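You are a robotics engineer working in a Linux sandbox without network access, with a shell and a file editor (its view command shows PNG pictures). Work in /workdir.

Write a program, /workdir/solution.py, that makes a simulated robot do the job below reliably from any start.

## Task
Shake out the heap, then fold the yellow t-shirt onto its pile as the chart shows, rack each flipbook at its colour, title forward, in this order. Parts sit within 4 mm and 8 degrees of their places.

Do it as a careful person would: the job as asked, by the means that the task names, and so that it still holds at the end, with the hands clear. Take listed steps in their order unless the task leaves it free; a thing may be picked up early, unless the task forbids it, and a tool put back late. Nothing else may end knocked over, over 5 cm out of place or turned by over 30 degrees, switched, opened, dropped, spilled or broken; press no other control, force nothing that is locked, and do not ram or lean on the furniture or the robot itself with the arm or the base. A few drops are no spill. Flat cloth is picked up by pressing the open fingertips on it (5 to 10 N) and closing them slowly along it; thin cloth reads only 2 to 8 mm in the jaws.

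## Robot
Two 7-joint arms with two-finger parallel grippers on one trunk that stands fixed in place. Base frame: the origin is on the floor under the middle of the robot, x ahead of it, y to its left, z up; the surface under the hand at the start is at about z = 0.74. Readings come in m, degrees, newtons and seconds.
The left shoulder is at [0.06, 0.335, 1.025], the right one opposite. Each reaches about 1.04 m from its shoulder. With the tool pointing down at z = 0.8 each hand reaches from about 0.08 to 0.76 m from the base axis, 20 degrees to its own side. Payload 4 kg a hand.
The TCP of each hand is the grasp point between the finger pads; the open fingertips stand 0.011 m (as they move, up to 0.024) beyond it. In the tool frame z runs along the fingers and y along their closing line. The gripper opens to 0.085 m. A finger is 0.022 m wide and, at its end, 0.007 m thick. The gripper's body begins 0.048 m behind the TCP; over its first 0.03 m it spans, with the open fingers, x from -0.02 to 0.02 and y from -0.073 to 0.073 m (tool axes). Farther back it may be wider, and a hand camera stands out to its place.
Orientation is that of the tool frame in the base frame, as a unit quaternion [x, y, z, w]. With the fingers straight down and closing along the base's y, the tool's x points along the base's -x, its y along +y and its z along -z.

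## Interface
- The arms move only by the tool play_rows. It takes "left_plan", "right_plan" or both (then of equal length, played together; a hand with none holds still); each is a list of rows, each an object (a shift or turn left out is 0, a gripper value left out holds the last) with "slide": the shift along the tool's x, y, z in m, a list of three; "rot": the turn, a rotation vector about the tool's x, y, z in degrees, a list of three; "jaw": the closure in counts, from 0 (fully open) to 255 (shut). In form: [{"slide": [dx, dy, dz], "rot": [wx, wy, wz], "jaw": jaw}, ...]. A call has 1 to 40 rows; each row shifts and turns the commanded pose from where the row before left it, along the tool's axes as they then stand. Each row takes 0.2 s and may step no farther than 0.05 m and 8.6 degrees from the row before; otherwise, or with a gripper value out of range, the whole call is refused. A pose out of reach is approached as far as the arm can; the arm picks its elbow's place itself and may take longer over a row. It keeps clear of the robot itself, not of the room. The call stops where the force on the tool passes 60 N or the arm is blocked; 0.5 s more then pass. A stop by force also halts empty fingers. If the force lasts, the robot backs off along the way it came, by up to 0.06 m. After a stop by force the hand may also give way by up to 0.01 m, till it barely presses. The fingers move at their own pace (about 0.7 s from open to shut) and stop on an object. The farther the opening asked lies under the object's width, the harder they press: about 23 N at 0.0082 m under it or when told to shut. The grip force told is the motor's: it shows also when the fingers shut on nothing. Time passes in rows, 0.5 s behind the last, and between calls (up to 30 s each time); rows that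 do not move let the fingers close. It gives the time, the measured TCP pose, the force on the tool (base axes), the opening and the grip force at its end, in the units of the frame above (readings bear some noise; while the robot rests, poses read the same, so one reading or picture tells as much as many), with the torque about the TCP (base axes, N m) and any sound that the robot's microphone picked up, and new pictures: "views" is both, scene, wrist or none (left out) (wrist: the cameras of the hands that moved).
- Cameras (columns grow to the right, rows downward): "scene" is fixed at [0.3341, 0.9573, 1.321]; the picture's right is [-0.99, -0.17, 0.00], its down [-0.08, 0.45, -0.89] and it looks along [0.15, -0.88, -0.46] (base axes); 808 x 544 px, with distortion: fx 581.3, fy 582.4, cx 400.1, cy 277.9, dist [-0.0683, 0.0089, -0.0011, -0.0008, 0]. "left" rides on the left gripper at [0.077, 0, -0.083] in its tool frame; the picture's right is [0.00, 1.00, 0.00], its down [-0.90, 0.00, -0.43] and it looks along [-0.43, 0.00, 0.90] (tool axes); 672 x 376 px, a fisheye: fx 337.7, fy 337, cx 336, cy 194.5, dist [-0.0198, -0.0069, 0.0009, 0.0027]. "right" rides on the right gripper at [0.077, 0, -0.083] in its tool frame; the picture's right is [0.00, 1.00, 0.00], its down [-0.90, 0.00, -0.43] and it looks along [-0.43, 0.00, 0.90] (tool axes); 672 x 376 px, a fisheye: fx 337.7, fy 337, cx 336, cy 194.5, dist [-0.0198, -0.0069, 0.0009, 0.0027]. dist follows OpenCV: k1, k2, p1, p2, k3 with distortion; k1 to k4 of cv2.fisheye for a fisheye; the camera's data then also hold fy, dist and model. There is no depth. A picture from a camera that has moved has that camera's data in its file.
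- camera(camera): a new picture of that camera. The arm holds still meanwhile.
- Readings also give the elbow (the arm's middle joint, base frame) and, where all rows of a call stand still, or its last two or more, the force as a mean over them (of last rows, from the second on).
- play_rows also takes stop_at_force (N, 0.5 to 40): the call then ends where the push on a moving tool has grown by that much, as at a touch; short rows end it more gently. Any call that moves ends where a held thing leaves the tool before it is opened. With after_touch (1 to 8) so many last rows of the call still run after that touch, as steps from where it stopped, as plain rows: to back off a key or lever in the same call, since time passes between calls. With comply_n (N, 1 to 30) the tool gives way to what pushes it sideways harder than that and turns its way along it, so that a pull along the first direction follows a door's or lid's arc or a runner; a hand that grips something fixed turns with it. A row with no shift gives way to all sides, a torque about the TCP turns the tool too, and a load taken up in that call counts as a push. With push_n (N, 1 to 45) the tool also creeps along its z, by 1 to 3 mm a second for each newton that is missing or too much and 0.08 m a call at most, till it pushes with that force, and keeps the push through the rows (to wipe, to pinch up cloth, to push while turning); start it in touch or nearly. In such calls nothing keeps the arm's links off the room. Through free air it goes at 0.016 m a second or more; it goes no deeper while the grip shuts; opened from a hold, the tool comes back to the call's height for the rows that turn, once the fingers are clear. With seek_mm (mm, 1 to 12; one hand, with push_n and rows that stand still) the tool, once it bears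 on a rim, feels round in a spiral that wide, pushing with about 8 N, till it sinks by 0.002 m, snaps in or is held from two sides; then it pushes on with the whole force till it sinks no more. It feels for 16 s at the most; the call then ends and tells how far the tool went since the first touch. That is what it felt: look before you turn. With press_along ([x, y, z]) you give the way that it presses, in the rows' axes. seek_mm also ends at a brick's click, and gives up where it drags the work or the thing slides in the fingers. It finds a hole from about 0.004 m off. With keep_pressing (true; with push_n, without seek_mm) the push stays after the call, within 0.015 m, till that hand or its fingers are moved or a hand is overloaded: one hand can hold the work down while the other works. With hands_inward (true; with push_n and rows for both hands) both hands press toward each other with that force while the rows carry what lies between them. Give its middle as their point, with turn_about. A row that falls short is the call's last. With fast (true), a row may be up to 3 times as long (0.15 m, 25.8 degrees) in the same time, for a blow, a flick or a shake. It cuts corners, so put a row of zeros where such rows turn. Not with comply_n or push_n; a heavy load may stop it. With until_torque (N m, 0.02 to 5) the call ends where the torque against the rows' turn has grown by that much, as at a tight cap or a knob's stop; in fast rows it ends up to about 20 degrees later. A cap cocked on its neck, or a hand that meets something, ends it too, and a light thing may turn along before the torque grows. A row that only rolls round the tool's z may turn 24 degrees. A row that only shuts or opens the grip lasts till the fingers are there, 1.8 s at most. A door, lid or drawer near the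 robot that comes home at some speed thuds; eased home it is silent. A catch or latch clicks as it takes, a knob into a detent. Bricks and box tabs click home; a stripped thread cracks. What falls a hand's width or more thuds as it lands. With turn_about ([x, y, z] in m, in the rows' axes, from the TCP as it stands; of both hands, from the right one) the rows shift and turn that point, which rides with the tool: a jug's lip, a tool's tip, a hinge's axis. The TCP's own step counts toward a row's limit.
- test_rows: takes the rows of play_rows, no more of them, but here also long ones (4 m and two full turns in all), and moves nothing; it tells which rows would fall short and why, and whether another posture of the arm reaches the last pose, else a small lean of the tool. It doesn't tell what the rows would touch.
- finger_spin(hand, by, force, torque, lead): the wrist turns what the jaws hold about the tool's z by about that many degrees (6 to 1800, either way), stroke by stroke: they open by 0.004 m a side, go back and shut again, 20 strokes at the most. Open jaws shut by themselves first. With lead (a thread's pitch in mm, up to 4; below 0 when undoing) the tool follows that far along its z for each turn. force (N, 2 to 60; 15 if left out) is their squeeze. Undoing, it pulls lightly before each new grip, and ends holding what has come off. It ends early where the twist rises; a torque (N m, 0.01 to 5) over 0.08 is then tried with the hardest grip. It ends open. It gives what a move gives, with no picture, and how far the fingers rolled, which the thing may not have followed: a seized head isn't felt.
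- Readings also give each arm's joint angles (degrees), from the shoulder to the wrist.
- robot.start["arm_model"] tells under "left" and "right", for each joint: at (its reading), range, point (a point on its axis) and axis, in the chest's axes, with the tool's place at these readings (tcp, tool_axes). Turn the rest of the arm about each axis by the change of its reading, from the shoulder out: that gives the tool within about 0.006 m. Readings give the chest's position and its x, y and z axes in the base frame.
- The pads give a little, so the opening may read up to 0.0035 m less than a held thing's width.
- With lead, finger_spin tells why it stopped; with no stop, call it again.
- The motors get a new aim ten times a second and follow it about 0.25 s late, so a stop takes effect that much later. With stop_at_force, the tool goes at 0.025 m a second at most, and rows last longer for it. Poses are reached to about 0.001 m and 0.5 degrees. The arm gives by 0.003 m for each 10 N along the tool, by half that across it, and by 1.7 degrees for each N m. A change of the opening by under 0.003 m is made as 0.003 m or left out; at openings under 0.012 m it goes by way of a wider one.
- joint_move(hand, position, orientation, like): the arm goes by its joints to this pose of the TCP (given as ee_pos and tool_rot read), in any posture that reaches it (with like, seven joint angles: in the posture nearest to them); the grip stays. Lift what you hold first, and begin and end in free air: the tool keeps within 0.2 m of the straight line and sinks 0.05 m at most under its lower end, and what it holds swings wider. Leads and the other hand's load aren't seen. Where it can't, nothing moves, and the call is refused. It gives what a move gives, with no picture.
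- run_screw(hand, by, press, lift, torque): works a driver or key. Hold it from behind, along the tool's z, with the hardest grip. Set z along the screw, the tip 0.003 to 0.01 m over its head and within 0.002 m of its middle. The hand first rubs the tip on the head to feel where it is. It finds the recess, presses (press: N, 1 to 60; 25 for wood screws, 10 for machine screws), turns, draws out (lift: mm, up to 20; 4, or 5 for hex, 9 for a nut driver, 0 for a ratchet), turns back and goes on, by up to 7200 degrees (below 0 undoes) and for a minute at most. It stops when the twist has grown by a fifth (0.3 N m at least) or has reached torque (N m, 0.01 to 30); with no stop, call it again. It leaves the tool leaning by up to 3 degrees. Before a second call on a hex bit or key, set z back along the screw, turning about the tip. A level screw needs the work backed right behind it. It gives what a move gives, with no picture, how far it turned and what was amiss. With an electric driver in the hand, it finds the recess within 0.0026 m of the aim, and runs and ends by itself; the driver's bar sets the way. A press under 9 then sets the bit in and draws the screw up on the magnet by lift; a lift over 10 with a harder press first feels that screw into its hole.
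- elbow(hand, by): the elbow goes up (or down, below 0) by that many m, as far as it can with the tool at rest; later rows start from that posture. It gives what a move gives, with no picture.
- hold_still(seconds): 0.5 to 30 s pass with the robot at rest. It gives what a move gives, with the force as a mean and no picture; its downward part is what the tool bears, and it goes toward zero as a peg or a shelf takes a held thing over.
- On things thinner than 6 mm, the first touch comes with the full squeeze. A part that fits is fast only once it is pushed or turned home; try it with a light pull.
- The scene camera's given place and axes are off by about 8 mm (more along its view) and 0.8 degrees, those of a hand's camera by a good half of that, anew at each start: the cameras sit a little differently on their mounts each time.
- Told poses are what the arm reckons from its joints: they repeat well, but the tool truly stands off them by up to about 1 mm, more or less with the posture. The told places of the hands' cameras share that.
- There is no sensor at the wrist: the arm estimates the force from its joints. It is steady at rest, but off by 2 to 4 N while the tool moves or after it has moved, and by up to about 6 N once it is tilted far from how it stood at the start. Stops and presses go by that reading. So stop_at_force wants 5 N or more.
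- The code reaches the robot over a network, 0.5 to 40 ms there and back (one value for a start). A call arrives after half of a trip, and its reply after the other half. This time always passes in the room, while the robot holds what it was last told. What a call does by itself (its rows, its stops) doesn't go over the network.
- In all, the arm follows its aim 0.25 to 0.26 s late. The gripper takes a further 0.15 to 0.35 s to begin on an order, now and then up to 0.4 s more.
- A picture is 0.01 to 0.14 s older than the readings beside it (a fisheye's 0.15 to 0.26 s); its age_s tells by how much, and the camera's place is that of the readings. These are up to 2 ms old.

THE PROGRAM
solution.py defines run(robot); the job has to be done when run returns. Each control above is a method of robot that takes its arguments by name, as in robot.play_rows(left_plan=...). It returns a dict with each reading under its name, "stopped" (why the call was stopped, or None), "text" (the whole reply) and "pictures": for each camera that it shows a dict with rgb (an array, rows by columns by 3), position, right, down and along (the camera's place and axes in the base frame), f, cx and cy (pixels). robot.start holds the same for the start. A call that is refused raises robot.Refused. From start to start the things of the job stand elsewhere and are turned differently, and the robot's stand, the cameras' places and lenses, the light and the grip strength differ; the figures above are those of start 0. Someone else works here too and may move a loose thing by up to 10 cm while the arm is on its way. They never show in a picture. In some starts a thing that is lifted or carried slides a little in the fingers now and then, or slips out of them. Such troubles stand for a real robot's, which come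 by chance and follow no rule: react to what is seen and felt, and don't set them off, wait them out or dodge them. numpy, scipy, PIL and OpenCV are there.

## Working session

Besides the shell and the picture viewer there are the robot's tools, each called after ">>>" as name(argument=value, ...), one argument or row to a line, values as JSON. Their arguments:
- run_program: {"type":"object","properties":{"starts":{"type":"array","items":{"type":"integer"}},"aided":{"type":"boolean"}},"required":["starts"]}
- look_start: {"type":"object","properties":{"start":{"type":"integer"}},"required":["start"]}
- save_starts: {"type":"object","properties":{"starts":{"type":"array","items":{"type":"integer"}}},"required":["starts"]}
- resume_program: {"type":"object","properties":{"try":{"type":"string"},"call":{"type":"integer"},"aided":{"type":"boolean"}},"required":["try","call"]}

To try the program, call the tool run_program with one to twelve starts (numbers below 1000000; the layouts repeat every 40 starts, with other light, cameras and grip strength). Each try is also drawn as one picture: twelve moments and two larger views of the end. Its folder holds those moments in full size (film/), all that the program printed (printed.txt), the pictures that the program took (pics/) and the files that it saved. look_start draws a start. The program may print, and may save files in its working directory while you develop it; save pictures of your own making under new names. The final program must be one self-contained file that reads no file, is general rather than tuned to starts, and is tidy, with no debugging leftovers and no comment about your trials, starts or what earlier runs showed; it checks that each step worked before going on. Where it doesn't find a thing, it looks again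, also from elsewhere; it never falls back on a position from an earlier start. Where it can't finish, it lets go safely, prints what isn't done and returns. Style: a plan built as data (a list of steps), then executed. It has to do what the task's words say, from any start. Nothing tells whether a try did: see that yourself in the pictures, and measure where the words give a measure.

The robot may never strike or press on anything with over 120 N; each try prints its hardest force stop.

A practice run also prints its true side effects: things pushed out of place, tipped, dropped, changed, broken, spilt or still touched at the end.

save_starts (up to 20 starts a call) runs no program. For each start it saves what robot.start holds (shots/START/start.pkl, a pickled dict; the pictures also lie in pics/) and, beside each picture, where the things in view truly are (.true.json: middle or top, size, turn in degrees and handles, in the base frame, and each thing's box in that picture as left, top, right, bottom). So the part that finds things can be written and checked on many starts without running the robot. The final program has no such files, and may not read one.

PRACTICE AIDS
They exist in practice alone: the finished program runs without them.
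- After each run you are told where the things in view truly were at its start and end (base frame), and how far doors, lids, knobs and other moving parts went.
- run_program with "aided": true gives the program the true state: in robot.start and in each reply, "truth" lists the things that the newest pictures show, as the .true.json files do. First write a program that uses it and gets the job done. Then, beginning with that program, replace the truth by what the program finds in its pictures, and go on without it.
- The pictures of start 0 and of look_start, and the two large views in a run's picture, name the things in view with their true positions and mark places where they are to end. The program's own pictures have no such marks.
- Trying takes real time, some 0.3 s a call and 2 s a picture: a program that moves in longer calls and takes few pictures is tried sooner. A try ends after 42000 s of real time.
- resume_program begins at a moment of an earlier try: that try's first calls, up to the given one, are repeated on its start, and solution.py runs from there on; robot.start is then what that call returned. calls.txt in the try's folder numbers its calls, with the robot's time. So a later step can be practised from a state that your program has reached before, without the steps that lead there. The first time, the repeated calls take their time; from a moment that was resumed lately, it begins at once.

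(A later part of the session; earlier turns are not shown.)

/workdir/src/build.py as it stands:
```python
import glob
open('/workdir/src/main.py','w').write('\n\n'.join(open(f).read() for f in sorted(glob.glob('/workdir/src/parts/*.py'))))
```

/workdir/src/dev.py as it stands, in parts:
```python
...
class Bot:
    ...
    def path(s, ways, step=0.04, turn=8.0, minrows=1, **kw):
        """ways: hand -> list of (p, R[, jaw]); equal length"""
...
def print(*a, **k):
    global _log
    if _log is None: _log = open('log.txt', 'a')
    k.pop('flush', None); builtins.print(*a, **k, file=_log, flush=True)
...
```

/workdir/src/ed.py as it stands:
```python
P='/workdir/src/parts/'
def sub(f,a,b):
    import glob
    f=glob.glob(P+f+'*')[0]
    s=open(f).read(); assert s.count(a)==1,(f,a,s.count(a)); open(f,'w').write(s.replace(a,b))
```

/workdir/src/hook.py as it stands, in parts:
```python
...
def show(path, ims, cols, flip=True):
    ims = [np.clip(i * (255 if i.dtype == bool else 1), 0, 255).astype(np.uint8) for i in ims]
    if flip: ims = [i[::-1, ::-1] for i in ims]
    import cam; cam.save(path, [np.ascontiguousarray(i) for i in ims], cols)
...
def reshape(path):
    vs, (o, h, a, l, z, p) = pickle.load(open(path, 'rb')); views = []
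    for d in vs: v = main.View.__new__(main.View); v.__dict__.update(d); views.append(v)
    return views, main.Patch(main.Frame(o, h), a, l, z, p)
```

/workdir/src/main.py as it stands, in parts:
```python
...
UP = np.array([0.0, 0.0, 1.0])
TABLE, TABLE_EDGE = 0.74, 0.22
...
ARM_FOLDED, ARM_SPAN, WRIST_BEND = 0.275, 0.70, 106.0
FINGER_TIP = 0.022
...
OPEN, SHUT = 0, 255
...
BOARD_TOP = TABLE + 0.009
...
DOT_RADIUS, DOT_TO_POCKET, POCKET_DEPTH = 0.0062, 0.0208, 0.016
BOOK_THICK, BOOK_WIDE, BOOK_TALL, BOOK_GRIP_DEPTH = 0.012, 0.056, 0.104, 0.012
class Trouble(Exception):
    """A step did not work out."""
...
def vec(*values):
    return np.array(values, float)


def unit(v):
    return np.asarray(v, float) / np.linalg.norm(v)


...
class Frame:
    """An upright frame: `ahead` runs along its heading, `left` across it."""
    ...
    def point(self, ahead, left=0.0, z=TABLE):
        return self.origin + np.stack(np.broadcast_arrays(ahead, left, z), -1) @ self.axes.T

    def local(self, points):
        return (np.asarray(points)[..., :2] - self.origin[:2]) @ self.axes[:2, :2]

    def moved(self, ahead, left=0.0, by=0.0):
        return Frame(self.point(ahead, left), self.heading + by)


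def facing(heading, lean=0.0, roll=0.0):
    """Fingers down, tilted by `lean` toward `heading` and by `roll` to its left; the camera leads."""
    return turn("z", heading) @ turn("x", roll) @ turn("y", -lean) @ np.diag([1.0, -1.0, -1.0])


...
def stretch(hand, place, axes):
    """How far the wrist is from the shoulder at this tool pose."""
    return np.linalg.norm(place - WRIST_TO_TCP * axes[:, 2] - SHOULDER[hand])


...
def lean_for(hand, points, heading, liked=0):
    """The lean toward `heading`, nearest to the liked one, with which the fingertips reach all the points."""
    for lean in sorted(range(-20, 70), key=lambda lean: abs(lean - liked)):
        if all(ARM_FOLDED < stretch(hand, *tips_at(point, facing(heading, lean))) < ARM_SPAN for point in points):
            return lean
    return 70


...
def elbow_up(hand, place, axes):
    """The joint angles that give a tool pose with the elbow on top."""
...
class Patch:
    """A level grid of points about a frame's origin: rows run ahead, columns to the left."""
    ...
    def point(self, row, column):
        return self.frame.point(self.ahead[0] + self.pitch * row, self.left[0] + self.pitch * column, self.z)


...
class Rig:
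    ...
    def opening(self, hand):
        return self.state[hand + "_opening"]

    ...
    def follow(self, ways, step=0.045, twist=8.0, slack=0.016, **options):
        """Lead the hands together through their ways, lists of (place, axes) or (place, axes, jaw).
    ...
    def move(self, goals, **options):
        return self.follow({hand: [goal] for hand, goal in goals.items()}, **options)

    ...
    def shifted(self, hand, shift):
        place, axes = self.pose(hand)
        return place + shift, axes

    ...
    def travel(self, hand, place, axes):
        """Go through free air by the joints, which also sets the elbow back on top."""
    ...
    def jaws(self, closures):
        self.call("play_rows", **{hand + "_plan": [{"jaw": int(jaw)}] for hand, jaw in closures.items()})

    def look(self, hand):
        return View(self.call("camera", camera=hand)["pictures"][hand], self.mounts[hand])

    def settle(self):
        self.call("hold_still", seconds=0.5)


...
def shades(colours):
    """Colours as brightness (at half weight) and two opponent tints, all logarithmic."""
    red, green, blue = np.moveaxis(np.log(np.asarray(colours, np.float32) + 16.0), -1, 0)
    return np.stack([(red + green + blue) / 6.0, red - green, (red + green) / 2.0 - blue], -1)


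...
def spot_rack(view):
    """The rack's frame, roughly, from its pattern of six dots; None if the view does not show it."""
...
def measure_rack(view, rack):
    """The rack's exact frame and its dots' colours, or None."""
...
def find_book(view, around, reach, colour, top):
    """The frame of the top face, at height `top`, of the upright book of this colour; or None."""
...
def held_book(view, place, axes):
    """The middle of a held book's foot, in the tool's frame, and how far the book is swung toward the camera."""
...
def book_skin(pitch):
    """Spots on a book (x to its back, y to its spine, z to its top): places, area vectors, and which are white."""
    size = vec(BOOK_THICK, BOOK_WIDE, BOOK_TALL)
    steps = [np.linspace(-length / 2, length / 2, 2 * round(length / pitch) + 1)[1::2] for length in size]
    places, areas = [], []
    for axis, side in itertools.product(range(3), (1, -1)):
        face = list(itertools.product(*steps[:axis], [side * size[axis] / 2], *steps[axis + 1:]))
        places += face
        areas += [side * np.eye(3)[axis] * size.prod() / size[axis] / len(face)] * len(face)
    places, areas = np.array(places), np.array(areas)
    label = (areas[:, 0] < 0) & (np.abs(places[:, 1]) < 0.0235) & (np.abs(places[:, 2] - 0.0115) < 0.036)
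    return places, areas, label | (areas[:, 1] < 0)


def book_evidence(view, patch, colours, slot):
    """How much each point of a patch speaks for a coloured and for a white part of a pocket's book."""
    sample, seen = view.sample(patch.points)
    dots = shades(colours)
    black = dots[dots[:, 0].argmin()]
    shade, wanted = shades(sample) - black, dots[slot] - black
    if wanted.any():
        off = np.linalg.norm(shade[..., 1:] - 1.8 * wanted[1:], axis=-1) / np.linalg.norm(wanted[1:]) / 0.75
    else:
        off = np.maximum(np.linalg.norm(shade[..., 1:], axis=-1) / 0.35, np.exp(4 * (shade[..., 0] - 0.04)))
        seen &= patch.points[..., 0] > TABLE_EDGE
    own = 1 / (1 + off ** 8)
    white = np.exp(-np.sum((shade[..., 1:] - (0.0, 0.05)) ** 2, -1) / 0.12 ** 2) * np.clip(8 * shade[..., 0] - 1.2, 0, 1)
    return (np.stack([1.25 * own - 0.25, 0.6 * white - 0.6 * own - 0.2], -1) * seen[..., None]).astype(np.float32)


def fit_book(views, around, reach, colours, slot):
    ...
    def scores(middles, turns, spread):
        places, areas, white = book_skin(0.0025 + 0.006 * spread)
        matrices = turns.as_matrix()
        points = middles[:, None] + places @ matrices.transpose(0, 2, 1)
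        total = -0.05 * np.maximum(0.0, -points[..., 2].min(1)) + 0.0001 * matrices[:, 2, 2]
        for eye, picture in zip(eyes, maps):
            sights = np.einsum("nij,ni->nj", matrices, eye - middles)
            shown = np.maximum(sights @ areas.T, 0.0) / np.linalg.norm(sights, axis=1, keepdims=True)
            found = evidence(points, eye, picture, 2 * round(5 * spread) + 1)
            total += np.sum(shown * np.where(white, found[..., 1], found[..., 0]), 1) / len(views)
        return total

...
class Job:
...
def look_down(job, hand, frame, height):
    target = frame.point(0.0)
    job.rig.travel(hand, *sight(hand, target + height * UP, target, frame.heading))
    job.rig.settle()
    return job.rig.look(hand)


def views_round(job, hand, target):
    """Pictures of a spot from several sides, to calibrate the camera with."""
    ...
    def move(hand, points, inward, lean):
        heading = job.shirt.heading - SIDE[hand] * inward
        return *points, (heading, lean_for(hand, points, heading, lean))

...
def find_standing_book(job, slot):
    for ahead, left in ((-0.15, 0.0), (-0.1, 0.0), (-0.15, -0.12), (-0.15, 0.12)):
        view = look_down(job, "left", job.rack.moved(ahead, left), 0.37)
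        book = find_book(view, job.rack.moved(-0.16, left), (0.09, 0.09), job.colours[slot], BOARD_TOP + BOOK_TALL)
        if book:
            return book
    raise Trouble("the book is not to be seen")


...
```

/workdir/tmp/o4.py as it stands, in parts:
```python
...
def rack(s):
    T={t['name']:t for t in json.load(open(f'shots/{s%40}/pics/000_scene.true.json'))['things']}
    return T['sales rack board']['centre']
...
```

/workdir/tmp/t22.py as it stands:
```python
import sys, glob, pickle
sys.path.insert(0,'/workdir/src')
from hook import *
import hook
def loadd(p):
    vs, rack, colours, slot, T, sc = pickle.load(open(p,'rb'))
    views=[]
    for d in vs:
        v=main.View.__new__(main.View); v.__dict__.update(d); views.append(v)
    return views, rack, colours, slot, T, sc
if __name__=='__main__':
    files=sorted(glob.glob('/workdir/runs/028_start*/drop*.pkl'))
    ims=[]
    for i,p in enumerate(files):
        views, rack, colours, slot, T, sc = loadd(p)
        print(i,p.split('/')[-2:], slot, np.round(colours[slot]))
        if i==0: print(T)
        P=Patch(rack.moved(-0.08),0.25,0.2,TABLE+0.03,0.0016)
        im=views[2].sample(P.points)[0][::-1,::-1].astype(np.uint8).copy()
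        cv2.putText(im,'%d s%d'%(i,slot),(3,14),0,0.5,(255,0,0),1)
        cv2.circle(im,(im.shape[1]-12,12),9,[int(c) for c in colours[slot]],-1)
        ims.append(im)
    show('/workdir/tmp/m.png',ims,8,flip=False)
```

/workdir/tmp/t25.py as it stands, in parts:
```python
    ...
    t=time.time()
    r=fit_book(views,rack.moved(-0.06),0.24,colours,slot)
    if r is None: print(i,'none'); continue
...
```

View /workdir/tmp/m.png

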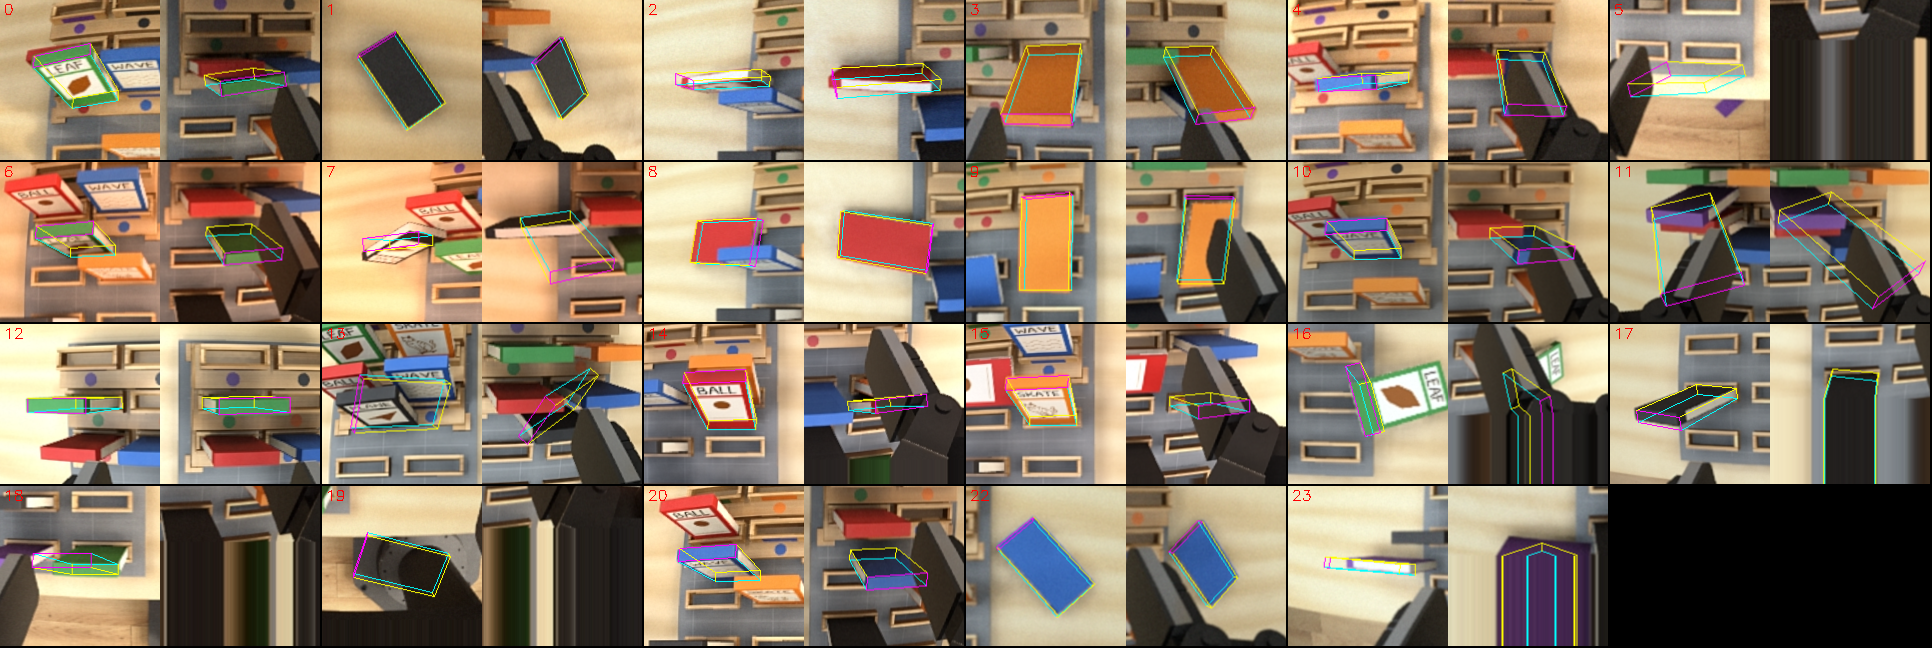

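```bash
cd /workdir; cp -r src/parts tmp/parts_028; cd src; python3 - <<'E'
from ed import sub
sub('00', "TABLE, TABLE_EDGE = 0.74, 0.22\n", "TABLE = 0.74\n")
sub('00', "DOT_RADIUS, DOT_TO", "RACK_HALF, TABLE_EDGE = 0.078, -0.26\nDOT_RADIUS, DOT_TO")
sub('00', "least_squares, linear_sum_assignment", "least_squares")
sub('10', '''def within_reach(''', '''def reaches(hand, place, axes):
    if not ARM_FOLDED < stretch(hand, place, axes) < ARM_SPAN:
        return False
    return np.all(np.abs(elbow_up(hand, place, axes)[5:]) < (WRIST_BEND, WRIST_TURN))


def within_reach(''')
sub('00', "ARM_FOLDED, ARM_SPAN, WRIST_BEND = 0.275, 0.70, 106.0", "ARM_FOLDED, ARM_SPAN, WRIST_BEND, WRIST_TURN = 0.275, 0.70, 106.0, 165.0")
sub('60', '''def views_round(job, hand, target):
    """Pictures of a spot from several sides, to calibrate the camera with."""
    views = []
    for ahead, left, height, heading in ((0, 0.11, 0.28, -70), (0.03, 0.06, 0.25, -30), (0, 0, 0.32, 0),
                                         (0.06, -0.05, 0.25, 30), (0, -0.11, 0.28, 70)):
''', '''def views_round(job, hand, target, stations=CALIBRATION_STATIONS):
    """Pictures of a spot from several sides."""
    views = []
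    for ahead, left, height, heading in stations:
''')
sub('60', '''class Job:''', '''# Camera places, from what they look at: ahead, left, height, and the tool's heading.
CALIBRATION_STATIONS = ((0, 0.11, 0.28, -70), (0.03, 0.06, 0.25, -30), (0, 0, 0.32, 0),
                        (0.06, -0.05, 0.25, 30), (0, -0.11, 0.28, 70))
SEARCH_STATIONS = np.array([(-0.11, 0.1, 0.27, -20), (0.12, 0.1, 0.27, -20), (0.12, -0.1, 0.27, 20),
                            (-0.11, -0.1, 0.27, 20)])


class Job:''')
sub('60', '''        self.holding = set()    # the hands that have cloth in them
''', '''        self.holding = set()    # the hands that have cloth in them
        self.filled = []        # for each pocket, whether it was seen to hold its book
        self.astray = set()     # the pockets whose books have been taken up and not seated
''')
E
cat > parts/45_findfallen.py <<'E'
# ---------------------------------------------------------------- finding a book that has fallen

def grid(*steps):
    return np.stack(np.meshgrid(*steps), -1).reshape(-1, len(steps))


def rack_height(rack, points):
    """The height of the rack's tiers, or else of the table, under each point."""
    ahead, left = np.moveaxis(rack.local(points), -1, 0)
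    tier = np.floor((ahead - DOTS[0, 0] + 0.012) / TIER_DEEP)
    inside = (tier >= 0) & (tier < 3) & (np.abs(left) < RACK_HALF)
    return np.where(inside, DOTS[0, 2] + POCKET_DEPTH + TIER_HIGH * tier, TABLE)


def book_skin(pitch):
    """Spots on a book (x to its back, y to its spine, z to its top): places, area vectors, and which are white."""
    size = vec(BOOK_THICK, BOOK_WIDE, BOOK_TALL)
    steps = [np.linspace(-length / 2, length / 2, 2 * round(length / pitch) + 1)[1::2] for length in size]
    places, areas = [], []
    for axis, side in itertools.product(range(3), (1, -1)):
        face = grid(*steps[:axis], side * size[axis] / 2, *steps[axis + 1:])
        places.append(face)
        areas.append(np.tile(side * np.eye(3)[axis] * size.prod() / size[axis] / len(face), (len(face), 1)))
    places, areas = np.concatenate(places), np.concatenate(areas)
    label = (areas[:, 0] < 0) & (np.abs(places[:, 1]) < 0.0235) & (np.abs(places[:, 2] - 0.0115) < 0.036)
    return places, areas, label | (areas[:, 1] < 0)


def book_evidence(job, slot, view, patch):
    """How much each point of a patch speaks for a coloured and for a white part of a pocket's book."""
    sample, seen = view.sample(patch.points)
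    dots = shades(job.colours)
    black = dots[dots[:, 0].argmin()]
    shade, wanted = shades(sample) - black, dots[slot] - black
    if wanted.any():
        off = np.linalg.norm(shade[..., 1:] - 1.8 * wanted[1:], axis=-1) / np.linalg.norm(wanted[1:]) / 0.75
    else:
        off = np.maximum(np.linalg.norm(shade[..., 1:], axis=-1) / 0.35, np.exp(4 * (shade[..., 0] - 0.04)))
        seen &= job.rack.local(patch.points)[..., 0] > TABLE_EDGE
    own = 1 / (1 + off ** 8)
    white = np.exp(-np.sum((shade[..., 1:] - (0.0, 0.05)) ** 2, -1) / 0.12 ** 2) * np.clip(8 * shade[..., 0] - 1, 0, 1)
    evidence = np.stack([1.25 * own - 0.2, 0.6 * white - 0.6 * own - 0.15], -1) * seen[..., None] - 0.05
    return evidence.astype(np.float32)


def fit_book(job, slot, views, around, reach):
    """The middle and axes of the book, in whatever pose near a point, that explains the views best."""
    patch = Patch(Frame(around), 1.4 * reach + 0.17, 1.4 * reach + 0.17, TABLE, 0.001)
    maps = [book_evidence(job, slot, view, patch).swapaxes(0, 1) for view in views]
    random = np.random.default_rng(0)

    def evidence(points, eye, picture, blur):
        flat = eye[:2] + (points[..., :2] - eye[:2]) * ((eye[2] - TABLE) / (eye[2] - points[..., 2:]))
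        cells = ((flat - patch.points[0, 0, :2]) / patch.pitch).astype(np.float32)
        return cv2.remap(cv2.blur(picture, (blur, blur)), cells, None, cv2.INTER_LINEAR)

    def scores(middles, turns, spread):
        places, areas, white = book_skin(0.0025 + 0.006 * spread)
        matrices = turns.as_matrix()
        points = middles[:, None] + places @ matrices.transpose(0, 2, 1)
        sunk = np.maximum(TABLE - points[..., 2].min(1), 0.0)
        afloat = np.maximum((points[:, ::5, 2] - rack_height(job.rack, points[:, ::5])).min(1) - 0.025, 0.0)
        total = 0.0001 * matrices[:, 2, 2] - 0.05 * (sunk + afloat)
        for view, picture in zip(views, maps):
            sights = np.einsum("nij,ni->nj", matrices, view.place - middles)
            shown = np.maximum(sights @ areas.T, 0.0) / np.linalg.norm(sights, axis=1, keepdims=True)
            found = evidence(points, view.place, picture, 2 * round(5 * spread) + 1)
            total += np.sum(shown * np.where(white, found[..., 1], found[..., 0]), 1) / len(views)
        return total

    spots = at_height(around, TABLE) + random.uniform((-reach, -reach, 0.005), (reach, reach, 0.11), (1000, 200, 3))
    votes = sum(evidence(spots, view.place, picture.clip(0), 55)[..., 0].clip(0) ** 0.5
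                for view, picture in zip(views, maps))
    middles = spots.reshape(-1, 3)[random.choice(np.argsort(-votes.ravel())[:int(200 / reach ** 2)], 15000)]
    upright, flat, anyhow = np.split(np.arange(len(middles)), 3)
    angles = random.normal(0, 1, middles.shape)
    angles[upright] = angles[upright] * (15, 20, 8) + (job.rack.heading, 0, 0)
    angles[flat] = angles[flat] * (180, 8, 8) + np.sign(angles[flat, :1]) * (0, 90, 0)
    angles[anyhow] *= 180
    middles[flat, 2] = random.uniform(TABLE, TABLE + 0.035, len(flat))
    turns = Rotation.from_euler("ZYX", angles, degrees=True)
    flips = Rotation.from_rotvec(np.pi * np.vstack([np.eye(3), np.zeros((21, 3))]))
    kept = np.argsort(-scores(middles, turns, 1.0))[:200]
    for spread in np.geomspace(1.0, 0.05, 28):
        parents, child = np.repeat(kept, len(flips)), np.tile(np.arange(len(flips)), len(kept))
        jolt = spread * random.normal(size=(len(child), 6)) * (child > 3)[:, None]
        middles = middles[parents] + 0.005 * jolt[:, :3]
        turns = turns[parents] * flips[child] * Rotation.from_rotvec(0.15 * jolt[:, 3:])
        score = scores(middles, turns, spread).reshape(len(kept), -1)
        kept = np.arange(len(kept)) * len(flips) + score.argmax(1)
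        kept = kept[np.argsort(-score.max(1))[:max(6, int(0.86 * len(kept)))]]
    print("fit", score.max(), middles[kept[0]], turns[kept[0]].as_euler("ZYX", degrees=True))
    if score.max() < 0.00005:
        raise Trouble("the book is not to be seen")
    return middles[kept[0]], turns[kept[0]].as_matrix()
E
python3 - <<'E'
from ed import sub
sub('00', """DOTS = np.array([(0.044 * (tier - 1), 0.038 * side, BOARD_TOP + 0.009 + 0.02 * tier)""", """TIER_DEEP, TIER_HIGH = 0.044, 0.02
DOTS = np.array([(TIER_DEEP * (tier - 1), 0.038 * side, BOARD_TOP + 0.009 + TIER_HIGH * tier)""")
sub('40', """    best = vec(-10.0, hanging, 0.0)
""", """    best = vec(-10.0, hanging, 0.0)
""")
sub('40', """        grid = np.meshgrid(*(pitch * np.arange(-count, count + 1) for pitch, count in zip(pitches, counts)))
        tried = best + np.stack(grid, -1).reshape(-1, 3)
""", """        tried = best + grid(*(pitch * np.arange(-count, count + 1) for pitch, count in zip(pitches, counts)))
""")
sub('45', '''def grid(*steps):
    return np.stack(np.meshgrid(*steps), -1).reshape(-1, len(steps))


''', '')
sub('10', '''def at_height(''', '''def grid(*steps):
    return np.stack(np.meshgrid(*steps), -1).reshape(-1, len(steps))


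def at_height(''')
E
cat > parts/70_books.py <<'E'
# ---------------------------------------------------------------- racking the books

BOOK_LEAN = 8           # degrees; lets the camera see the back of a book that was leaning
BOOK_HANGS = BOOK_TALL - BOOK_GRIP_DEPTH

# The tool's pose on a book, the way to draw the book out, the size between the fingers, and the book's own pose.
Grip = namedtuple("Grip", "place axes out size middle book_axes")


def pocket_of(job, slot):
    """The frame of a pocket and the height of its floor."""
    ahead, left, dot_z = DOTS[slot]
    return job.rack.moved(ahead + DOT_TO_POCKET, left), dot_z - 0.001


def look_at_rack(job):
    """Bring up to date where the rack is and which of its pockets hold their books."""
    for _ in range(2):
        view = look_down(job, "left", job.rack.moved(0.02), 0.37)
        measured = measure_rack(view, job.rack)
        rough = None if measured else spot_rack(view)
        job.rack = measured[0] if measured else rough or job.rack
        if not rough:
            break
    pockets = [pocket_of(job, slot) for slot in range(len(DOTS))]
    job.filled = [find_book(view, pocket, (0.012, 0.007), colour, floor + BOOK_TALL) is not None
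                  for (pocket, floor), colour in zip(pockets, job.colours)]


def find_standing_book(job, slot):
    for ahead, left in ((-0.15, 0.0), (-0.1, 0.0), (-0.15, -0.12), (-0.15, 0.12)):
        view = look_down(job, "left", job.rack.moved(ahead, left), 0.37)
        book = find_book(view, job.rack.moved(-0.16, left), (0.09, 0.09), job.colours[slot], BOARD_TOP + BOOK_TALL)
        if book:
            return book
    raise Trouble("the book is not in its holder")


def over_pocket(job, slot):
    """Where the tool is with a book that hangs over its pocket, clear of the other books."""
    floors = [pocket_of(job, other)[1] for other, filled in enumerate(job.filled) if filled]
    return pocket_of(job, slot)[0].point(0, 0, max([BOARD_TOP + 0.005] + floors) + BOOK_TALL + 0.015 + BOOK_HANGS)


def upright_grip(job, slot, book, foot):
    """The grip on the width of a book that stands at height `foot`."""
    place = book.point(0, 0, foot + BOOK_HANGS)
    tips = [point - FINGER_TIP * UP for point in (place, over_pocket(job, slot))]
    leans = [lean_for("left", tips, heading, BOOK_LEAN) for heading in (book.heading, job.rack.heading)]
    axes = facing(book.heading, max(leans, key=lambda lean: abs(lean - BOOK_LEAN)))
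    return Grip(place, axes, UP, BOOK_WIDE, book.point(0, 0, foot + BOOK_TALL / 2), book.axes)


def jaw_for(opening):
    return int(np.clip(230 - 2640 * opening, OPEN, SHUT))


def has_book(job, size):
    return abs(job.rig.opening("left") - size) < 0.006


def take_book(job, grip):
    """Come down on a book, square to the fingers' closing line, and grip it."""
    rig, (place, axes) = job.rig, grip[:2]
    near = place + 0.04 * unit(UP - axes[2, 1] * axes[:, 1])
    rig.travel("left", at_height(near, max(place[2] + 0.1, TABLE + 0.23)), axes)
    rig.follow({"left": [(near, axes, jaw_for(grip.size + 0.013))] * 2})
    if rig.move({"left": (place, axes)}, stop_at_force=10) and np.linalg.norm(rig.pose("left")[0] - place) > 0.005:
        raise Trouble("the fingers met something beside the book")
    rig.jaws({"left": SHUT})
    if not has_book(job, grip.size):
        raise Trouble("the book is not in the fingers")


def let_book_go(job, size=BOOK_WIDE):
    job.rig.jaws({"left": jaw_for(size + 0.008)})
    job.rig.follow({"left": [job.rig.shifted("left", 0.07 * UP), (*job.rig.shifted("left", 0.08 * UP), OPEN)]})


def seat_book(job, pocket, floor):
    """See how the book hangs and lower it upright into a pocket, trying to either side where it meets the rim."""
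    rig = job.rig
    for ahead, left in ((0, 0), (0, 1.7), (0, -1.7), (2.5, 0), (-2.5, 0), (0, 3.5), (0, -3.5)):
        rig.settle()
        foot, swing = held_book(rig.look("left"), *rig.pose("left"))
        axes = facing(pocket.heading, -swing)
        seat = pocket.point(ahead / 1000, left / 1000, floor) - axes @ foot
        hover = seat + (POCKET_DEPTH + 0.007) * UP
        above = at_height(seat, max(rig.pose("left")[0][2], hover[2]))
        rig.follow({"left": [(above, axes), (hover, axes), (hover, axes)]}, step=0.03)
        for force in (10, 14):
            rig.move({"left": (seat - 0.003 * UP, axes)}, stop_at_force=force)
            height = rig.pose("left")[0][2] - seat[2]
            print("short", ahead, left, height)
            if not 0.004 < height < POCKET_DEPTH - 0.004:
                break
        if height < 0.01:
            return
        rig.move({"left": rig.shifted("left", (POCKET_DEPTH + 0.015 - height) * UP)})
    raise Trouble("the book would not go into its pocket")


def carry_book(job, slot, grip):
    """Take a book by its width and put it into its pocket or, failing that, back."""
    rig, (place, axes) = job.rig, grip[:2]
    (pocket, floor), over = pocket_of(job, slot), over_pocket(job, slot)
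    drawn, upright = place + 0.025 * grip.out, grip.book_axes.T @ axes
    lifted = at_height(drawn, max(over[2], place[2] + 0.12))
    way = [(drawn, axes), (lifted, axes), (over, pocket.axes @ upright)]
    take_book(job, grip)
    try:
        rig.follow({"left": way}, step=0.03)
        seat_book(job, pocket, floor)
    except Trouble:
        if has_book(job, BOOK_WIDE) and rig.state["left_gripper_force"] > 10:
            rig.follow({"left": way[::-1]}, step=0.03)
            rig.move({"left": (place, axes)}, stop_at_force=12)
            let_book_go(job)
        raise
    let_book_go(job)


def rack_book(job, slot):
    look_at_rack(job)
    if slot in job.astray:
        rack_fallen_book(job, slot)
    elif not job.filled[slot]:
        job.astray.add(slot)
        carry_book(job, slot, upright_grip(job, slot, find_standing_book(job, slot), BOARD_TOP))
    job.astray.discard(slot)


def check_rack(job):
    look_at_rack(job)
    if not all(job.filled):
        job.astray.update(slot for slot, filled in enumerate(job.filled) if not filled)
        raise Trouble(f"{job.filled.count(False)} of the pockets lack their books")
E
cat > parts/75_fallen.py <<'E'
# ---------------------------------------------------------------- racking a book that has fallen

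def locate_book(job, slot):
    """A book's middle and axes, as seen from all round the rack and then from all round the book."""
    middle, views = job.rack.point(-0.05), []
    for reach, scale in ((0.25, 1.3), (0.06, 1.0)):
        stations = SEARCH_STATIONS * (scale, scale, scale, 1)
        views += views_round(job, "left", at_height(middle, TABLE + 0.05), stations)
        middle, axes = fit_book(job, slot, views, middle, reach)
    return middle, axes


def other_books(job, slot):
    """The frames and top heights of the other books that stand in pockets and holders."""
    view, books = look_down(job, "left", job.rack.moved(-0.15), 0.37), []
    for other in set(range(len(DOTS))) - {slot}:
        book, foot = pocket_of(job, other)
        if not job.filled[other]:
            book = find_book(view, job.rack.moved(-0.16), (0.09, 0.09), job.colours[other], BOARD_TOP + BOOK_TALL)
            foot = BOARD_TOP
        if book:
            books.append((book, foot + BOOK_TALL))
    return books


def hand_spots(opening):
    """Points all over the fingers, the gripper's body and its camera, in the tool's frame."""
    inner = opening / 2
    boxes = (((-0.011, 0.011), (inner, inner + 0.008), (-0.02, 0.019)),
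             ((-0.018, 0.018), (inner, inner + 0.03), (-0.048, -0.02)),
             ((-0.02, 0.02), (0, 0.073), (-0.078, -0.048)),
             ((-0.045, 0.045), (0, 0.05), (-0.3, -0.078)),
             ((0.045, 0.098), (0, 0.063), (-0.11, -0.07)))
    half = np.concatenate([grid(*(np.linspace(low, high, 2 + int((high - low) / 0.012)) for low, high in box))
                           for box in boxes])
    return np.concatenate([half, half * (1, -1, 1)])


def is_free(job, books, spots, place, axes):
    """Whether the left hand gets to a pose and stays clear of the table, the rack and these books there."""
    if not reaches("left", place, axes):
        return False
    points = place + spots @ axes.T
    if np.any(points[:, 2] < rack_height(job.rack, points) + 0.001):
        return False
    half = (BOOK_THICK / 2 + 0.001, BOOK_WIDE / 2 + 0.001)
    return not any(np.any(np.all(np.abs(book.local(points)) < half, 1) & (points[:, 2] < top)) for book, top in books)


def free_grips(job, books, middle, book_axes):
    """The free grips near a book's top, best first, each with whether it can go straight to the pocket."""
    back, spine, up = book_axes.T
    out, options = unit(UP + 3 * max(up[2] - 0.5, 0.0) * up), []
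    for size, closing, across in ((BOOK_WIDE, spine, back), (BOOK_THICK, back, spine)):
        spots = hand_spots(size + 0.013)
        for lean, side, shallow, lower in itertools.product(range(-88, 89, 8), (1, -1), (0, 4, 8, 12, 15), (0, 14)):
            fingers = np.sin(np.radians(lean)) * across - np.cos(np.radians(lean)) * up
            axes = np.array([np.cross(side * closing, fingers), side * closing, fingers]).T
            place = middle + (BOOK_HANGS - BOOK_TALL / 2 - lower / 1000) * up - shallow / 1000 * fingers
            direct = size == BOOK_WIDE and side < 0 and -8 <= lean <= 32 and shallow <= 4 and not lower
            steep = np.degrees(np.arccos(np.clip(-fingers[2], -1, 1)))
            cost = abs(lean - BOOK_LEAN) + steep + 2 * shallow + lower + 100 * abs(closing[2]) - 100 * direct
            if steep < 62 and abs(closing[2]) < 0.7:
                options.append((cost, spots, direct, Grip(place, axes, out, size, middle, book_axes)))
    for _, spots, direct, grip in sorted(options, key=lambda option: option[0]):
        if all(is_free(job, books, spots, grip.place + rise * UP, grip.axes) for rise in (0.0, 0.2)):
            yield grip, direct


def place_to_stand(job, books, grip):
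    """Where on the free table a book in this grip can be stood up: its frame and the tool's pose; or None."""
    spots = hand_spots(grip.size + 0.013)
    offset, axes = grip.book_axes.T @ (grip.place - grip.middle), grip.book_axes.T @ grip.axes
    for by, ahead in itertools.product(sorted(range(-120, 121, 15), key=abs), (0.0, -0.1, 0.1, -0.18, 0.2)):
        stand = job.rack.moved(ahead, -0.24, by)
        pose = stand.point(0, 0, TABLE + BOOK_TALL / 2) + stand.axes @ offset, stand.axes @ axes
        poses = (pose, (pose[0] + 0.2 * UP, pose[1]), (stand.point(0, 0, TABLE + BOOK_HANGS), facing(stand.heading, 15)))
        if all(is_free(job, books, spots, *each) for each in poses):
            return stand, pose
    return None


def stand_book(job, slot, grip, stand, pose):
    """Take a book up, stand it on the table and return its frame as it is seen there."""
    rig, (place, axes) = job.rig, pose
    drawn = grip.place + 0.025 * grip.out
    take_book(job, grip)
    rig.follow({"left": [(drawn, grip.axes), (at_height(drawn, TABLE + 0.29), grip.axes)]}, step=0.03)
    rig.travel("left", at_height(place, TABLE + 0.29), axes)
    rig.follow({"left": [(place + 0.015 * UP, axes)] * 2})
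    rig.move({"left": (place - 0.01 * UP, axes)}, stop_at_force=7)
    let_book_go(job, grip.size)
    view = look_down(job, "left", Frame(stand.origin), 0.37)
    book = find_book(view, stand, (0.02, 0.02), job.colours[slot], TABLE + BOOK_TALL)
    if book is None:
        raise Trouble("the book does not stand where it was put")
    return book


def rack_fallen_book(job, slot):
    """Find a book in whatever pose and rack it, standing it on the table first where the grip calls for that."""
    middle, book_axes = locate_book(job, slot)
    pocket, floor = pocket_of(job, slot)
    if np.linalg.norm(middle - pocket.point(0, 0, floor + BOOK_TALL / 2)) < 0.006 and job.filled[slot]:
        return
    books, over = other_books(job, slot), over_pocket(job, slot)
    for grip, direct in free_grips(job, books, middle, book_axes):
        if direct and reaches("left", over, pocket.axes @ book_axes.T @ grip.axes):
            print("direct", grip)
            return carry_book(job, slot, grip)
        standing = place_to_stand(job, books, grip)
        if standing:
            print("stand", grip, standing[0].origin, standing[0].heading, standing[1])
            return carry_book(job, slot, upright_grip(job, slot, stand_book(job, slot, grip, *standing), TABLE))
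    raise Trouble("the fingers cannot get at the book where it lies")
E
python3 - <<'E'
from ed import sub
sub('90', "FIND_RACK, 4) for slot", "FIND_RACK, 5) for slot")
sub('62', "rig.jaws({hand: max(OPEN, int(228 - 2700 * (rig.opening(hand) + 0.012)))})", "rig.jaws({hand: jaw_for(rig.opening(hand) + 0.012)})")
sub('70', '''def jaw_for(opening):
    return int(np.clip(230 - 2640 * opening, OPEN, SHUT))


''', '')
sub('30', '''class Rig:''', '''def jaw_for(opening):
    return int(np.clip(230 - 2640 * opening, OPEN, SHUT))


class Rig:''')
E
python3 build.py; cd ..; grep -h "op 0.0[0-9]* " runs/02[3-8]*/log.txt | awk '{for(i=1;i<=NF;i++) if($i=="op") print $(i+1)}' | sort | uniq -c | sort -rn | head -30 | paste - - - - - -
sed -i 's/r=fit_book(views,rack.moved(-0.06),0.24,colours,slot)/J=type("J",(),dict(rack=rack,colours=colours))\n    try: r=fit_book(J,slot,views,rack.point(-0.06),0.24)\n    except Trouble: r=None/' tmp/t25.py; python3 tmp/t25.py 2>&1 | paste - - | cut -c1-200
```

```text
   1680 0.0851	    953 0.0852	    883 0.0853	    473 0.056	    389 0.0848	    312 0.0032
    261 0.0559	    208 0.0847	    181 0.004	    179 0.0692	    174 0.0036	    144 0.0023
    143 0.0561	    133 0.0029	    115 0.0035	     84 0.0691	     78 0.0043	     75 0.085
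     74 0.0031	     72 0.0688	     72 0.0024	     70 0.0026	     63 0.0021	     60 0.0693
     59 0.0268	     57 0.0033	     55 0.0849	     55 0.0651	     54 0.0653	     52 0.0652
fit 0.0005548610045320496 [0.4393 0.6269 0.8201] [ 6.3049  7.5982 -0.232 ]	0 2 err [ 0.3 -0.1 -4.9] tilt 8 8 yaw -84 -84.0 13.0s
fit 0.002522285826418352 [0.3964 0.4201 0.7463] [-55.2328 -89.4881 -90.221 ]	1 5 err [-1.6  0.1  0.3] tilt 90 90 yaw 125 123.0 12.5s
fit 0.0006174522543167923 [0.402  0.3119 0.7871] [ -1.5783  -3.2232 -74.9575]	2 0 err [ 0.  -2.1 12.1] tilt 75 98 yaw -103 90.0 12.6s
fit 0.0018535157728086335 [0.4665 0.167  0.8298] [  1.3564 -30.452   -0.3435]	3 3 err [-0.5 -0.  -3.2] tilt 30 31 yaw -89 -90.0 12.4s
fit 0.0010719615114238843 [0.5762 0.3248 0.8184] [  0.8838 -20.9239 -10.4647]	4 1 err [ 0.2 -0.2 -1.6] tilt 23 26 yaw -93 -95.0 12.4s
fit 5.976193499167881e-05 [0.3761 0.308  0.7922] [  8.0951  37.0868 -28.6866]	5 4 err [-88.9 -89.   -8.8] tilt 46 0 yaw -64 -90.0 12.4s
fit 0.0001196280531066622 [0.4988 0.3069 0.7971] [ 1.619   0.2767 -0.3191]	6 2 err [-1.2 -2.1 -3.9] tilt 0 0 yaw -88 -88.0 12.4s
fit 0.00027428512727902085 [0.5172 0.3917 0.8228] [-179.144    15.8586  -17.9795]	7 5 err [ -8.8 -23.3  36.8] tilt 24 114 yaw 96 99.0 12.4s
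fit 0.003505172263657699 [0.5521 0.4805 0.7554] [ 81.243  -79.309    2.4271]	8 0 err [-0.9  2.5 -1.6] tilt 79 102 yaw -6 174.0 12.4s
fit 0.0029519426689524923 [0.541  0.3208 0.7682] [154.3907 -76.3827  22.6969]	9 3 err [-3.   1.8 -4.8] tilt 77 99 yaw 87 -92.0 12.2s
fit 0.0005825476455001779 [0.5237 0.1913 0.8066] [-0.691  -0.2904  0.4802]	10 1 err [-0.3  0.3 -2.4] tilt 1 0 yaw -91 -91.0 12.2s
fit 0.0001026886729193553 [0.5503 0.2416 0.8275] [-4.1355  7.5528 -2.6023]	11 4 err [-14.7  -3.4  -1.5] tilt 8 8 yaw -94 -91.0 11.9s
fit 0.0005766887421606345 [0.5416 0.2923 0.8284] [ 0.7587  1.5161 -0.1197]	12 2 err [ 0.6 -0.7 -0.6] tilt 2 0 yaw -89 -90.0 13.0s
fit 0.0006488870912084582 [0.484  0.2437 0.7942] [-137.0894  -26.4941   40.3732]	13 5 err [ 13.  -16.3 -14.8] tilt 47 0 yaw 154 -88.0 13.1s
fit 0.0009459841402924616 [0.5577 0.2193 0.8003] [ 0.7406 20.4317  0.5824]	14 0 err [-1.3  0.3  0.3] tilt 20 20 yaw -89 -90.0 12.6s
fit 0.0007181273219016488 [0.5783 0.2146 0.7986] [ 0.0523 11.3549 -0.2848]	15 3 err [-0.7  1.6 -2.4] tilt 11 12 yaw -90 -90.0 12.0s
fit 0.000554467207829366 [0.3643 0.0686 0.8162] [-73.864   -0.0521  -6.7831]	16 2 err [-7.7 34.6 59.2] tilt 7 103 yaw -164 -164.0 13.0s
fit 0.001526049301673855 [0.3527 0.2035 0.7987] [ -1.6643 -12.5977 -11.4463]	17 5 err [-2.3 -1.5 -7.3] tilt 17 17 yaw -94 -93.0 13.0s
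fit 0.00016379101446281253 [0.3526 0.2769 0.7916] [-178.405   -18.1298    0.4201]	18 2 err [-6.4 13.9 -9.4] tilt 18 0 yaw 92 -90.0 12.1s
fit 0.00029573469918024156 [0.6662 0.2613 0.7928] [ -5.021  -19.5669   5.058 ]	19 5 err [-50.8   3.3  46.8] tilt 20 90 yaw -93 -99.0 12.7s
fit 0.0004280679613211537 [0.3982 0.223  0.7993] [ 0.5692  0.487  -0.2835]	20 1 err [-0.8  2.  -1.7] tilt 1 0 yaw -89 -89.0 12.6s
fit 4.6158654562643644e-05 [0.4431 0.2594 0.8252] [-0.3315  4.7208  0.6807]	21 none
fit 0.004142639064815489 [0.405  0.2516 0.7463] [-49.4224 -89.2763 -89.6464]	22 1 err [-2.  -1.4  0.3] tilt 90 90 yaw 131 -49.0 11.9s
fit 0.00012041599687853413 [0.2806 0.5466 0.7974] [ -1.3764   6.9403 -38.7955]	23 4 err [-2.4 16.6 24.4] tilt 39 96 yaw -86 90.0 12.6s
```

```bash
cd /workdir; cat > tmp/t24.py <<'E'
import sys; sys.path.insert(0,'/workdir/tmp')
from t22 import *
files=sorted(glob.glob('/workdir/runs/028_start*/drop*.pkl'))
ims=[]
for i in (0,1,2,7,11,13,16,17,19,22,23,15):
    views, rack, colours, slot, T, sc = loadd(files[i])
    J=type("J",(),dict(rack=rack,colours=colours))
    P=Patch(rack.moved(-0.08),0.2,0.2,TABLE+0.03,0.0013)
    m=book_evidence(J,slot,views[2],P)
    im=views[2].sample(P.points)[0]*0.4
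    im+=np.clip(m[...,:1],0,1)*np.array([0,255,255])*0.8+np.clip(m[...,1:]+0.2,0,1)*np.array([400,0,0])
    im=np.clip(im,0,255)[::-1,::-1].astype(np.uint8).copy()
    cv2.putText(im,'%d s%d'%(i,slot),(3,14),0,0.5,(255,0,0),1)
    ims.append(im)
    dots=shades(colours); b=dots[5]
    s=views[2].sample(P.points)[0]
    print(i, b, 'board',shades(np.median(views[2].sample(Patch(rack.moved(-0.128),0.004,0.06,BOARD_TOP,0.002).points)[0],(0,1)))-b,'table',shades(np.median(s,(0,1)))-b)
show('/workdir/tmp/m.png',ims,6,flip=False)
E
python3 tmp/t24.py
```

```text
0 [2.1023 0.0204 0.0475] board [0.354  0.0358 0.0535] table [0.4914 0.1233 0.2854]
1 [2.1023 0.0204 0.0475] board [ 0.2486 -0.4568  0.2402] table [0.4477 0.1365 0.2772]
2 [ 2.2133 -0.0071 -0.0398] board [ 0.2184 -0.0366 -0.0364] table [0.4161 0.1285 0.2706]
7 [2.2159 0.2092 0.203 ] board [ 0.36   -0.0189  0.013 ] table [0.4572 0.012  0.2177]
11 [2.2009 0.0081 0.0171] board [ 0.2444 -0.0229 -0.0177] table [0.4113 0.1047 0.2196]
13 [ 2.2855 -0.0318 -0.0362] board [ 0.2722 -0.011  -0.0124] table [0.4014 0.1395 0.2577]
16 [ 2.2191 -0.0111 -0.0248] board [ 0.235  -0.0271 -0.0252] table [0.4341 0.1332 0.2421]
17 [ 2.2191 -0.0111 -0.0248] board [ 0.2473 -0.0217 -0.0221] table [0.4059 0.1105 0.232 ]
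19 [2.1933 0.0433 0.0421] board [ 0.3497 -0.0249 -0.0123] table [0.4696 0.0986 0.2588]
22 [ 2.2001 -0.0304 -0.0454] board [ 0.2543 -0.0181 -0.012 ] table [0.383  0.1552 0.2186]
23 [ 2.2001 -0.0304 -0.0454] board [ 0.3335 -0.022  -0.0144] table [0.4319 0.1385 0.1749]
15 [ 2.2456  0.0235 -0.0404] board [ 0.2415 -0.0156  0.0159] table [0.4355 0.1033 0.2946]
```

View /workdir/tmp/m.png

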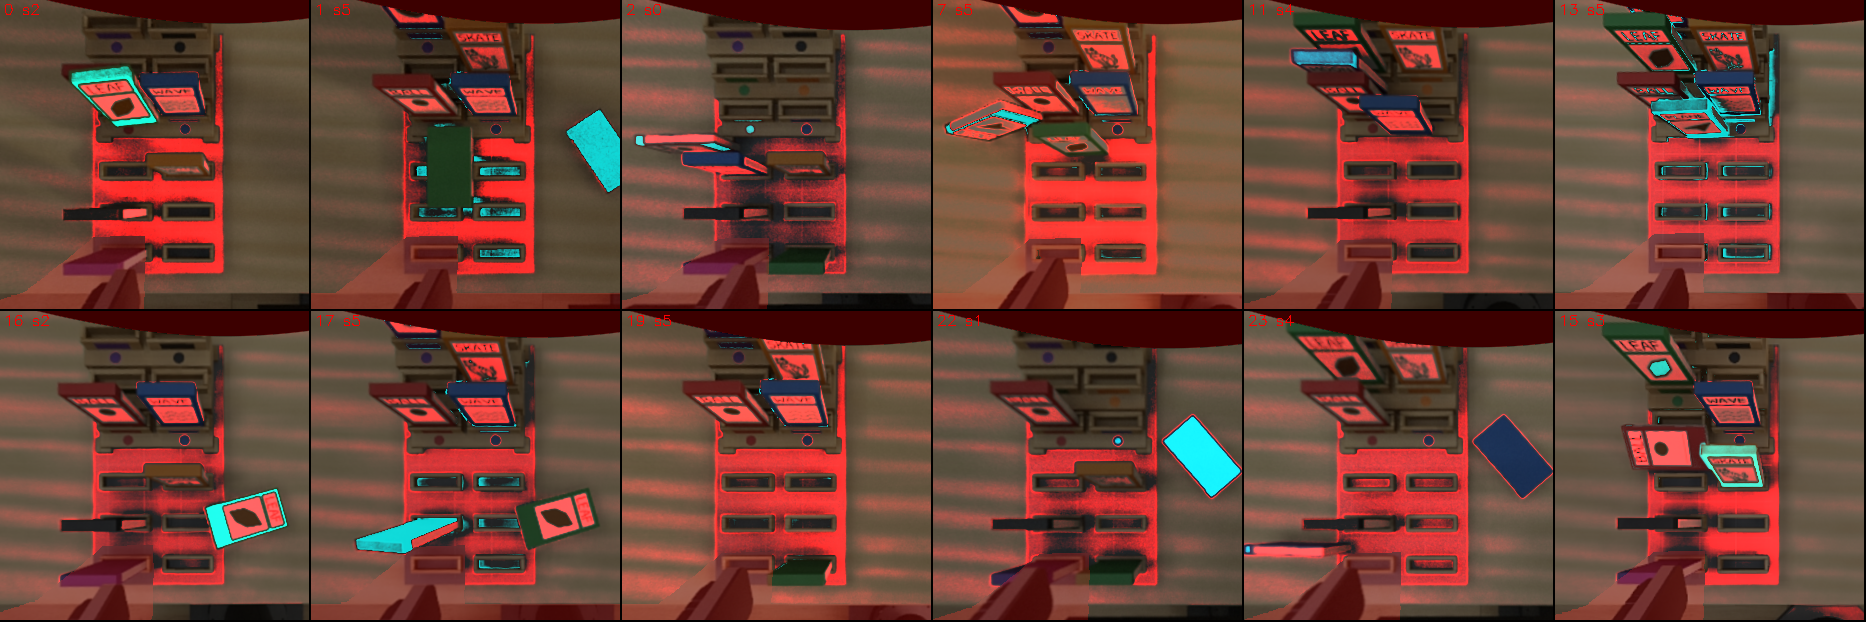

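```bash
cd /workdir/src; python3 - <<'E'
from ed import sub
sub('45', """    upright, flat, anyhow =""", """    middles += random.normal(0, 0.01, middles.shape)
    upright, flat, anyhow =""")
sub('45', """[:int(200 / reach ** 2)], 15000)]""", """[:int(300 / reach ** 2)], 21000)]""")
E
python3 build.py; cd ..; cat > tmp/t26.py <<'E'
import sys,time; sys.path.insert(0,'/workdir/tmp')
from t22 import *
files=sorted(glob.glob('/workdir/runs/028_start*/drop*.pkl'))
main.print=lambda *a:None
for i in [int(a) for a in sys.argv[1:]]:
    views, rack, colours, slot, T, sc = loadd(files[i])
    J=type("J",(),dict(rack=rack,colours=colours))
    mid,ax=fit_book(J,slot,views,rack.point(-0.06),0.24)
    tt=min(T,key=lambda t:np.linalg.norm(np.array(t['centre'])-mid))
    books=[(Frame(t['centre'],t['yaw']+90),t['foot_top_z'][1]) for t in T if t is not tt and t['tilt']<8]
    J.filled=[any(np.linalg.norm(pocket_of(J,s)[0].local(b.origin))<0.006 for b,_ in books) for s in range(6)]
    t=time.time(); res='NONE'; n=0
    pocket,floor=pocket_of(J,slot); over=over_pocket(J,slot)
    for grip,direct in free_grips(J,books,mid,ax):
        n+=1
        d='size %.3f fingers %s x %s off %s'%(grip.size,np.round(grip.axes[:,2],2),np.round(grip.axes[:,0],2),np.round(1000*ax.T@(grip.place-mid)))
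        if direct and reaches('left',over,pocket.axes@ax.T@grip.axes): res='direct '+d; break
        st=place_to_stand(J,books,grip)
        if st: res='stand '+d+' at %s h %.0f fingers %s q %s'%(np.round(st[0].origin[:2],2),st[0].heading,np.round(st[1][1][:,2],2),np.round(elbow_up('left',*st[1]))); break
    print(i,'err',np.round(1000*(mid-tt['centre'])),tt['tilt'],n,res,'%.1fs'%(time.time()-t),flush=True)
E
(python3 tmp/t26.py 0 1 2 3 4 6 8 9 > tmp/a.txt &  python3 tmp/t26.py 10 11 14 15 16 17 20 22 > tmp/b.txt; wait); cat tmp/a.txt tmp/b.txt
```

```text
0 err [ 1. -0. -5.] 8 0 NONE 0.4s
1 err [-2.  0.  0.] 90 2 stand size 0.056 fingers [-0.03 -0.01 -1.  ] x [ 0.83  0.56 -0.03] off [15. -0. 27.] at [0.57 0.36] h -105 fingers [ 0.26  0.97 -0.03] q [  34.   76.    0.   85.   72.   94. -162.] 0.1s
2 err [ 0. -2. 12.] 98 1 stand size 0.012 fingers [ 0.01 -0.85 -0.52] x [ 0.06  0.52 -0.85] off [-0. -0. 40.] at [ 0.47 -0.03] h 0 fingers [-0.    0.28 -0.96] q [  48.   53.    0.   65.   11.   74. -142.] 0.1s
3 err [-1.  0. -3.] 31 1 direct size 0.056 fingers [ 0.51  0.01 -0.86] x [0.86 0.03 0.51] off [ 0. -0. 40.] 0.1s
4 err [ 0.  0. -2.] 26 1 direct size 0.056 fingers [ 0.48 -0.17 -0.86] x [0.88 0.03 0.48] off [ 0. -0. 40.] 0.1s
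6 err [-1. -2. -4.] 0 1 direct size 0.056 fingers [ 0.13 -0.   -0.99] x [0.99 0.02 0.13] off [ 0. -0. 40.] 0.1s
8 err [-1.  3. -3.] 102 2 NONE 0.3s
9 err [-3.  2. -5.] 99 0 NONE 0.1s
10 err [-0.  0. -3.] 0 1 direct size 0.056 fingers [ 0.15  0.   -0.99] x [ 0.99 -0.01  0.15] off [-0. -0. 40.] 0.1s
11 err [-15.  -3.  -1.] 8 1 direct size 0.056 fingers [-0.01 -0.04 -1.  ] x [ 1.   -0.06 -0.  ] off [ 0. -0. 40.] 0.1s
14 err [-1.  0.  1.] 20 1 direct size 0.056 fingers [-0.22  0.   -0.98] x [ 0.98 -0.   -0.22] off [-0.  0. 40.] 0.1s
15 err [-1.  2. -2.] 12 1 direct size 0.056 fingers [-0.06  0.   -1.  ] x [ 1.    0.   -0.06] off [-0. -0. 40.] 0.1s
16 err [-3.  2. -1.] 103 1 stand size 0.056 fingers [ 0.01  0.31 -0.95] x [ 0.28 -0.91 -0.29] off [-15.   0.  29.] at [ 0.52 -0.08] h 0 fingers [ 0.98  0.   -0.17] q [ 72.  68.   0. 103. -74. -77.   9.] 0.1s
17 err [-3. -1. -4.] 17 1 direct size 0.056 fingers [ 0.1  -0.2  -0.97] x [ 0.99 -0.04  0.11] off [-0.  0. 40.] 0.1s
20 err [-1.  2. -1.] 0 1 direct size 0.056 fingers [ 0.13  0.   -0.99] x [0.99 0.01 0.13] off [-0.  0. 40.] 0.1s
22 err [-2. -1.  1.] 90 1 stand size 0.056 fingers [-0.13 -0.1  -0.99] x [-0.74 -0.65  0.16] off [15.  0. 43.] at [0.47 0.16] h 75 fingers [-0.25 -0.95 -0.17] q [-16.  69.   0.  89. -58.  92. -19.] 0.1s
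```

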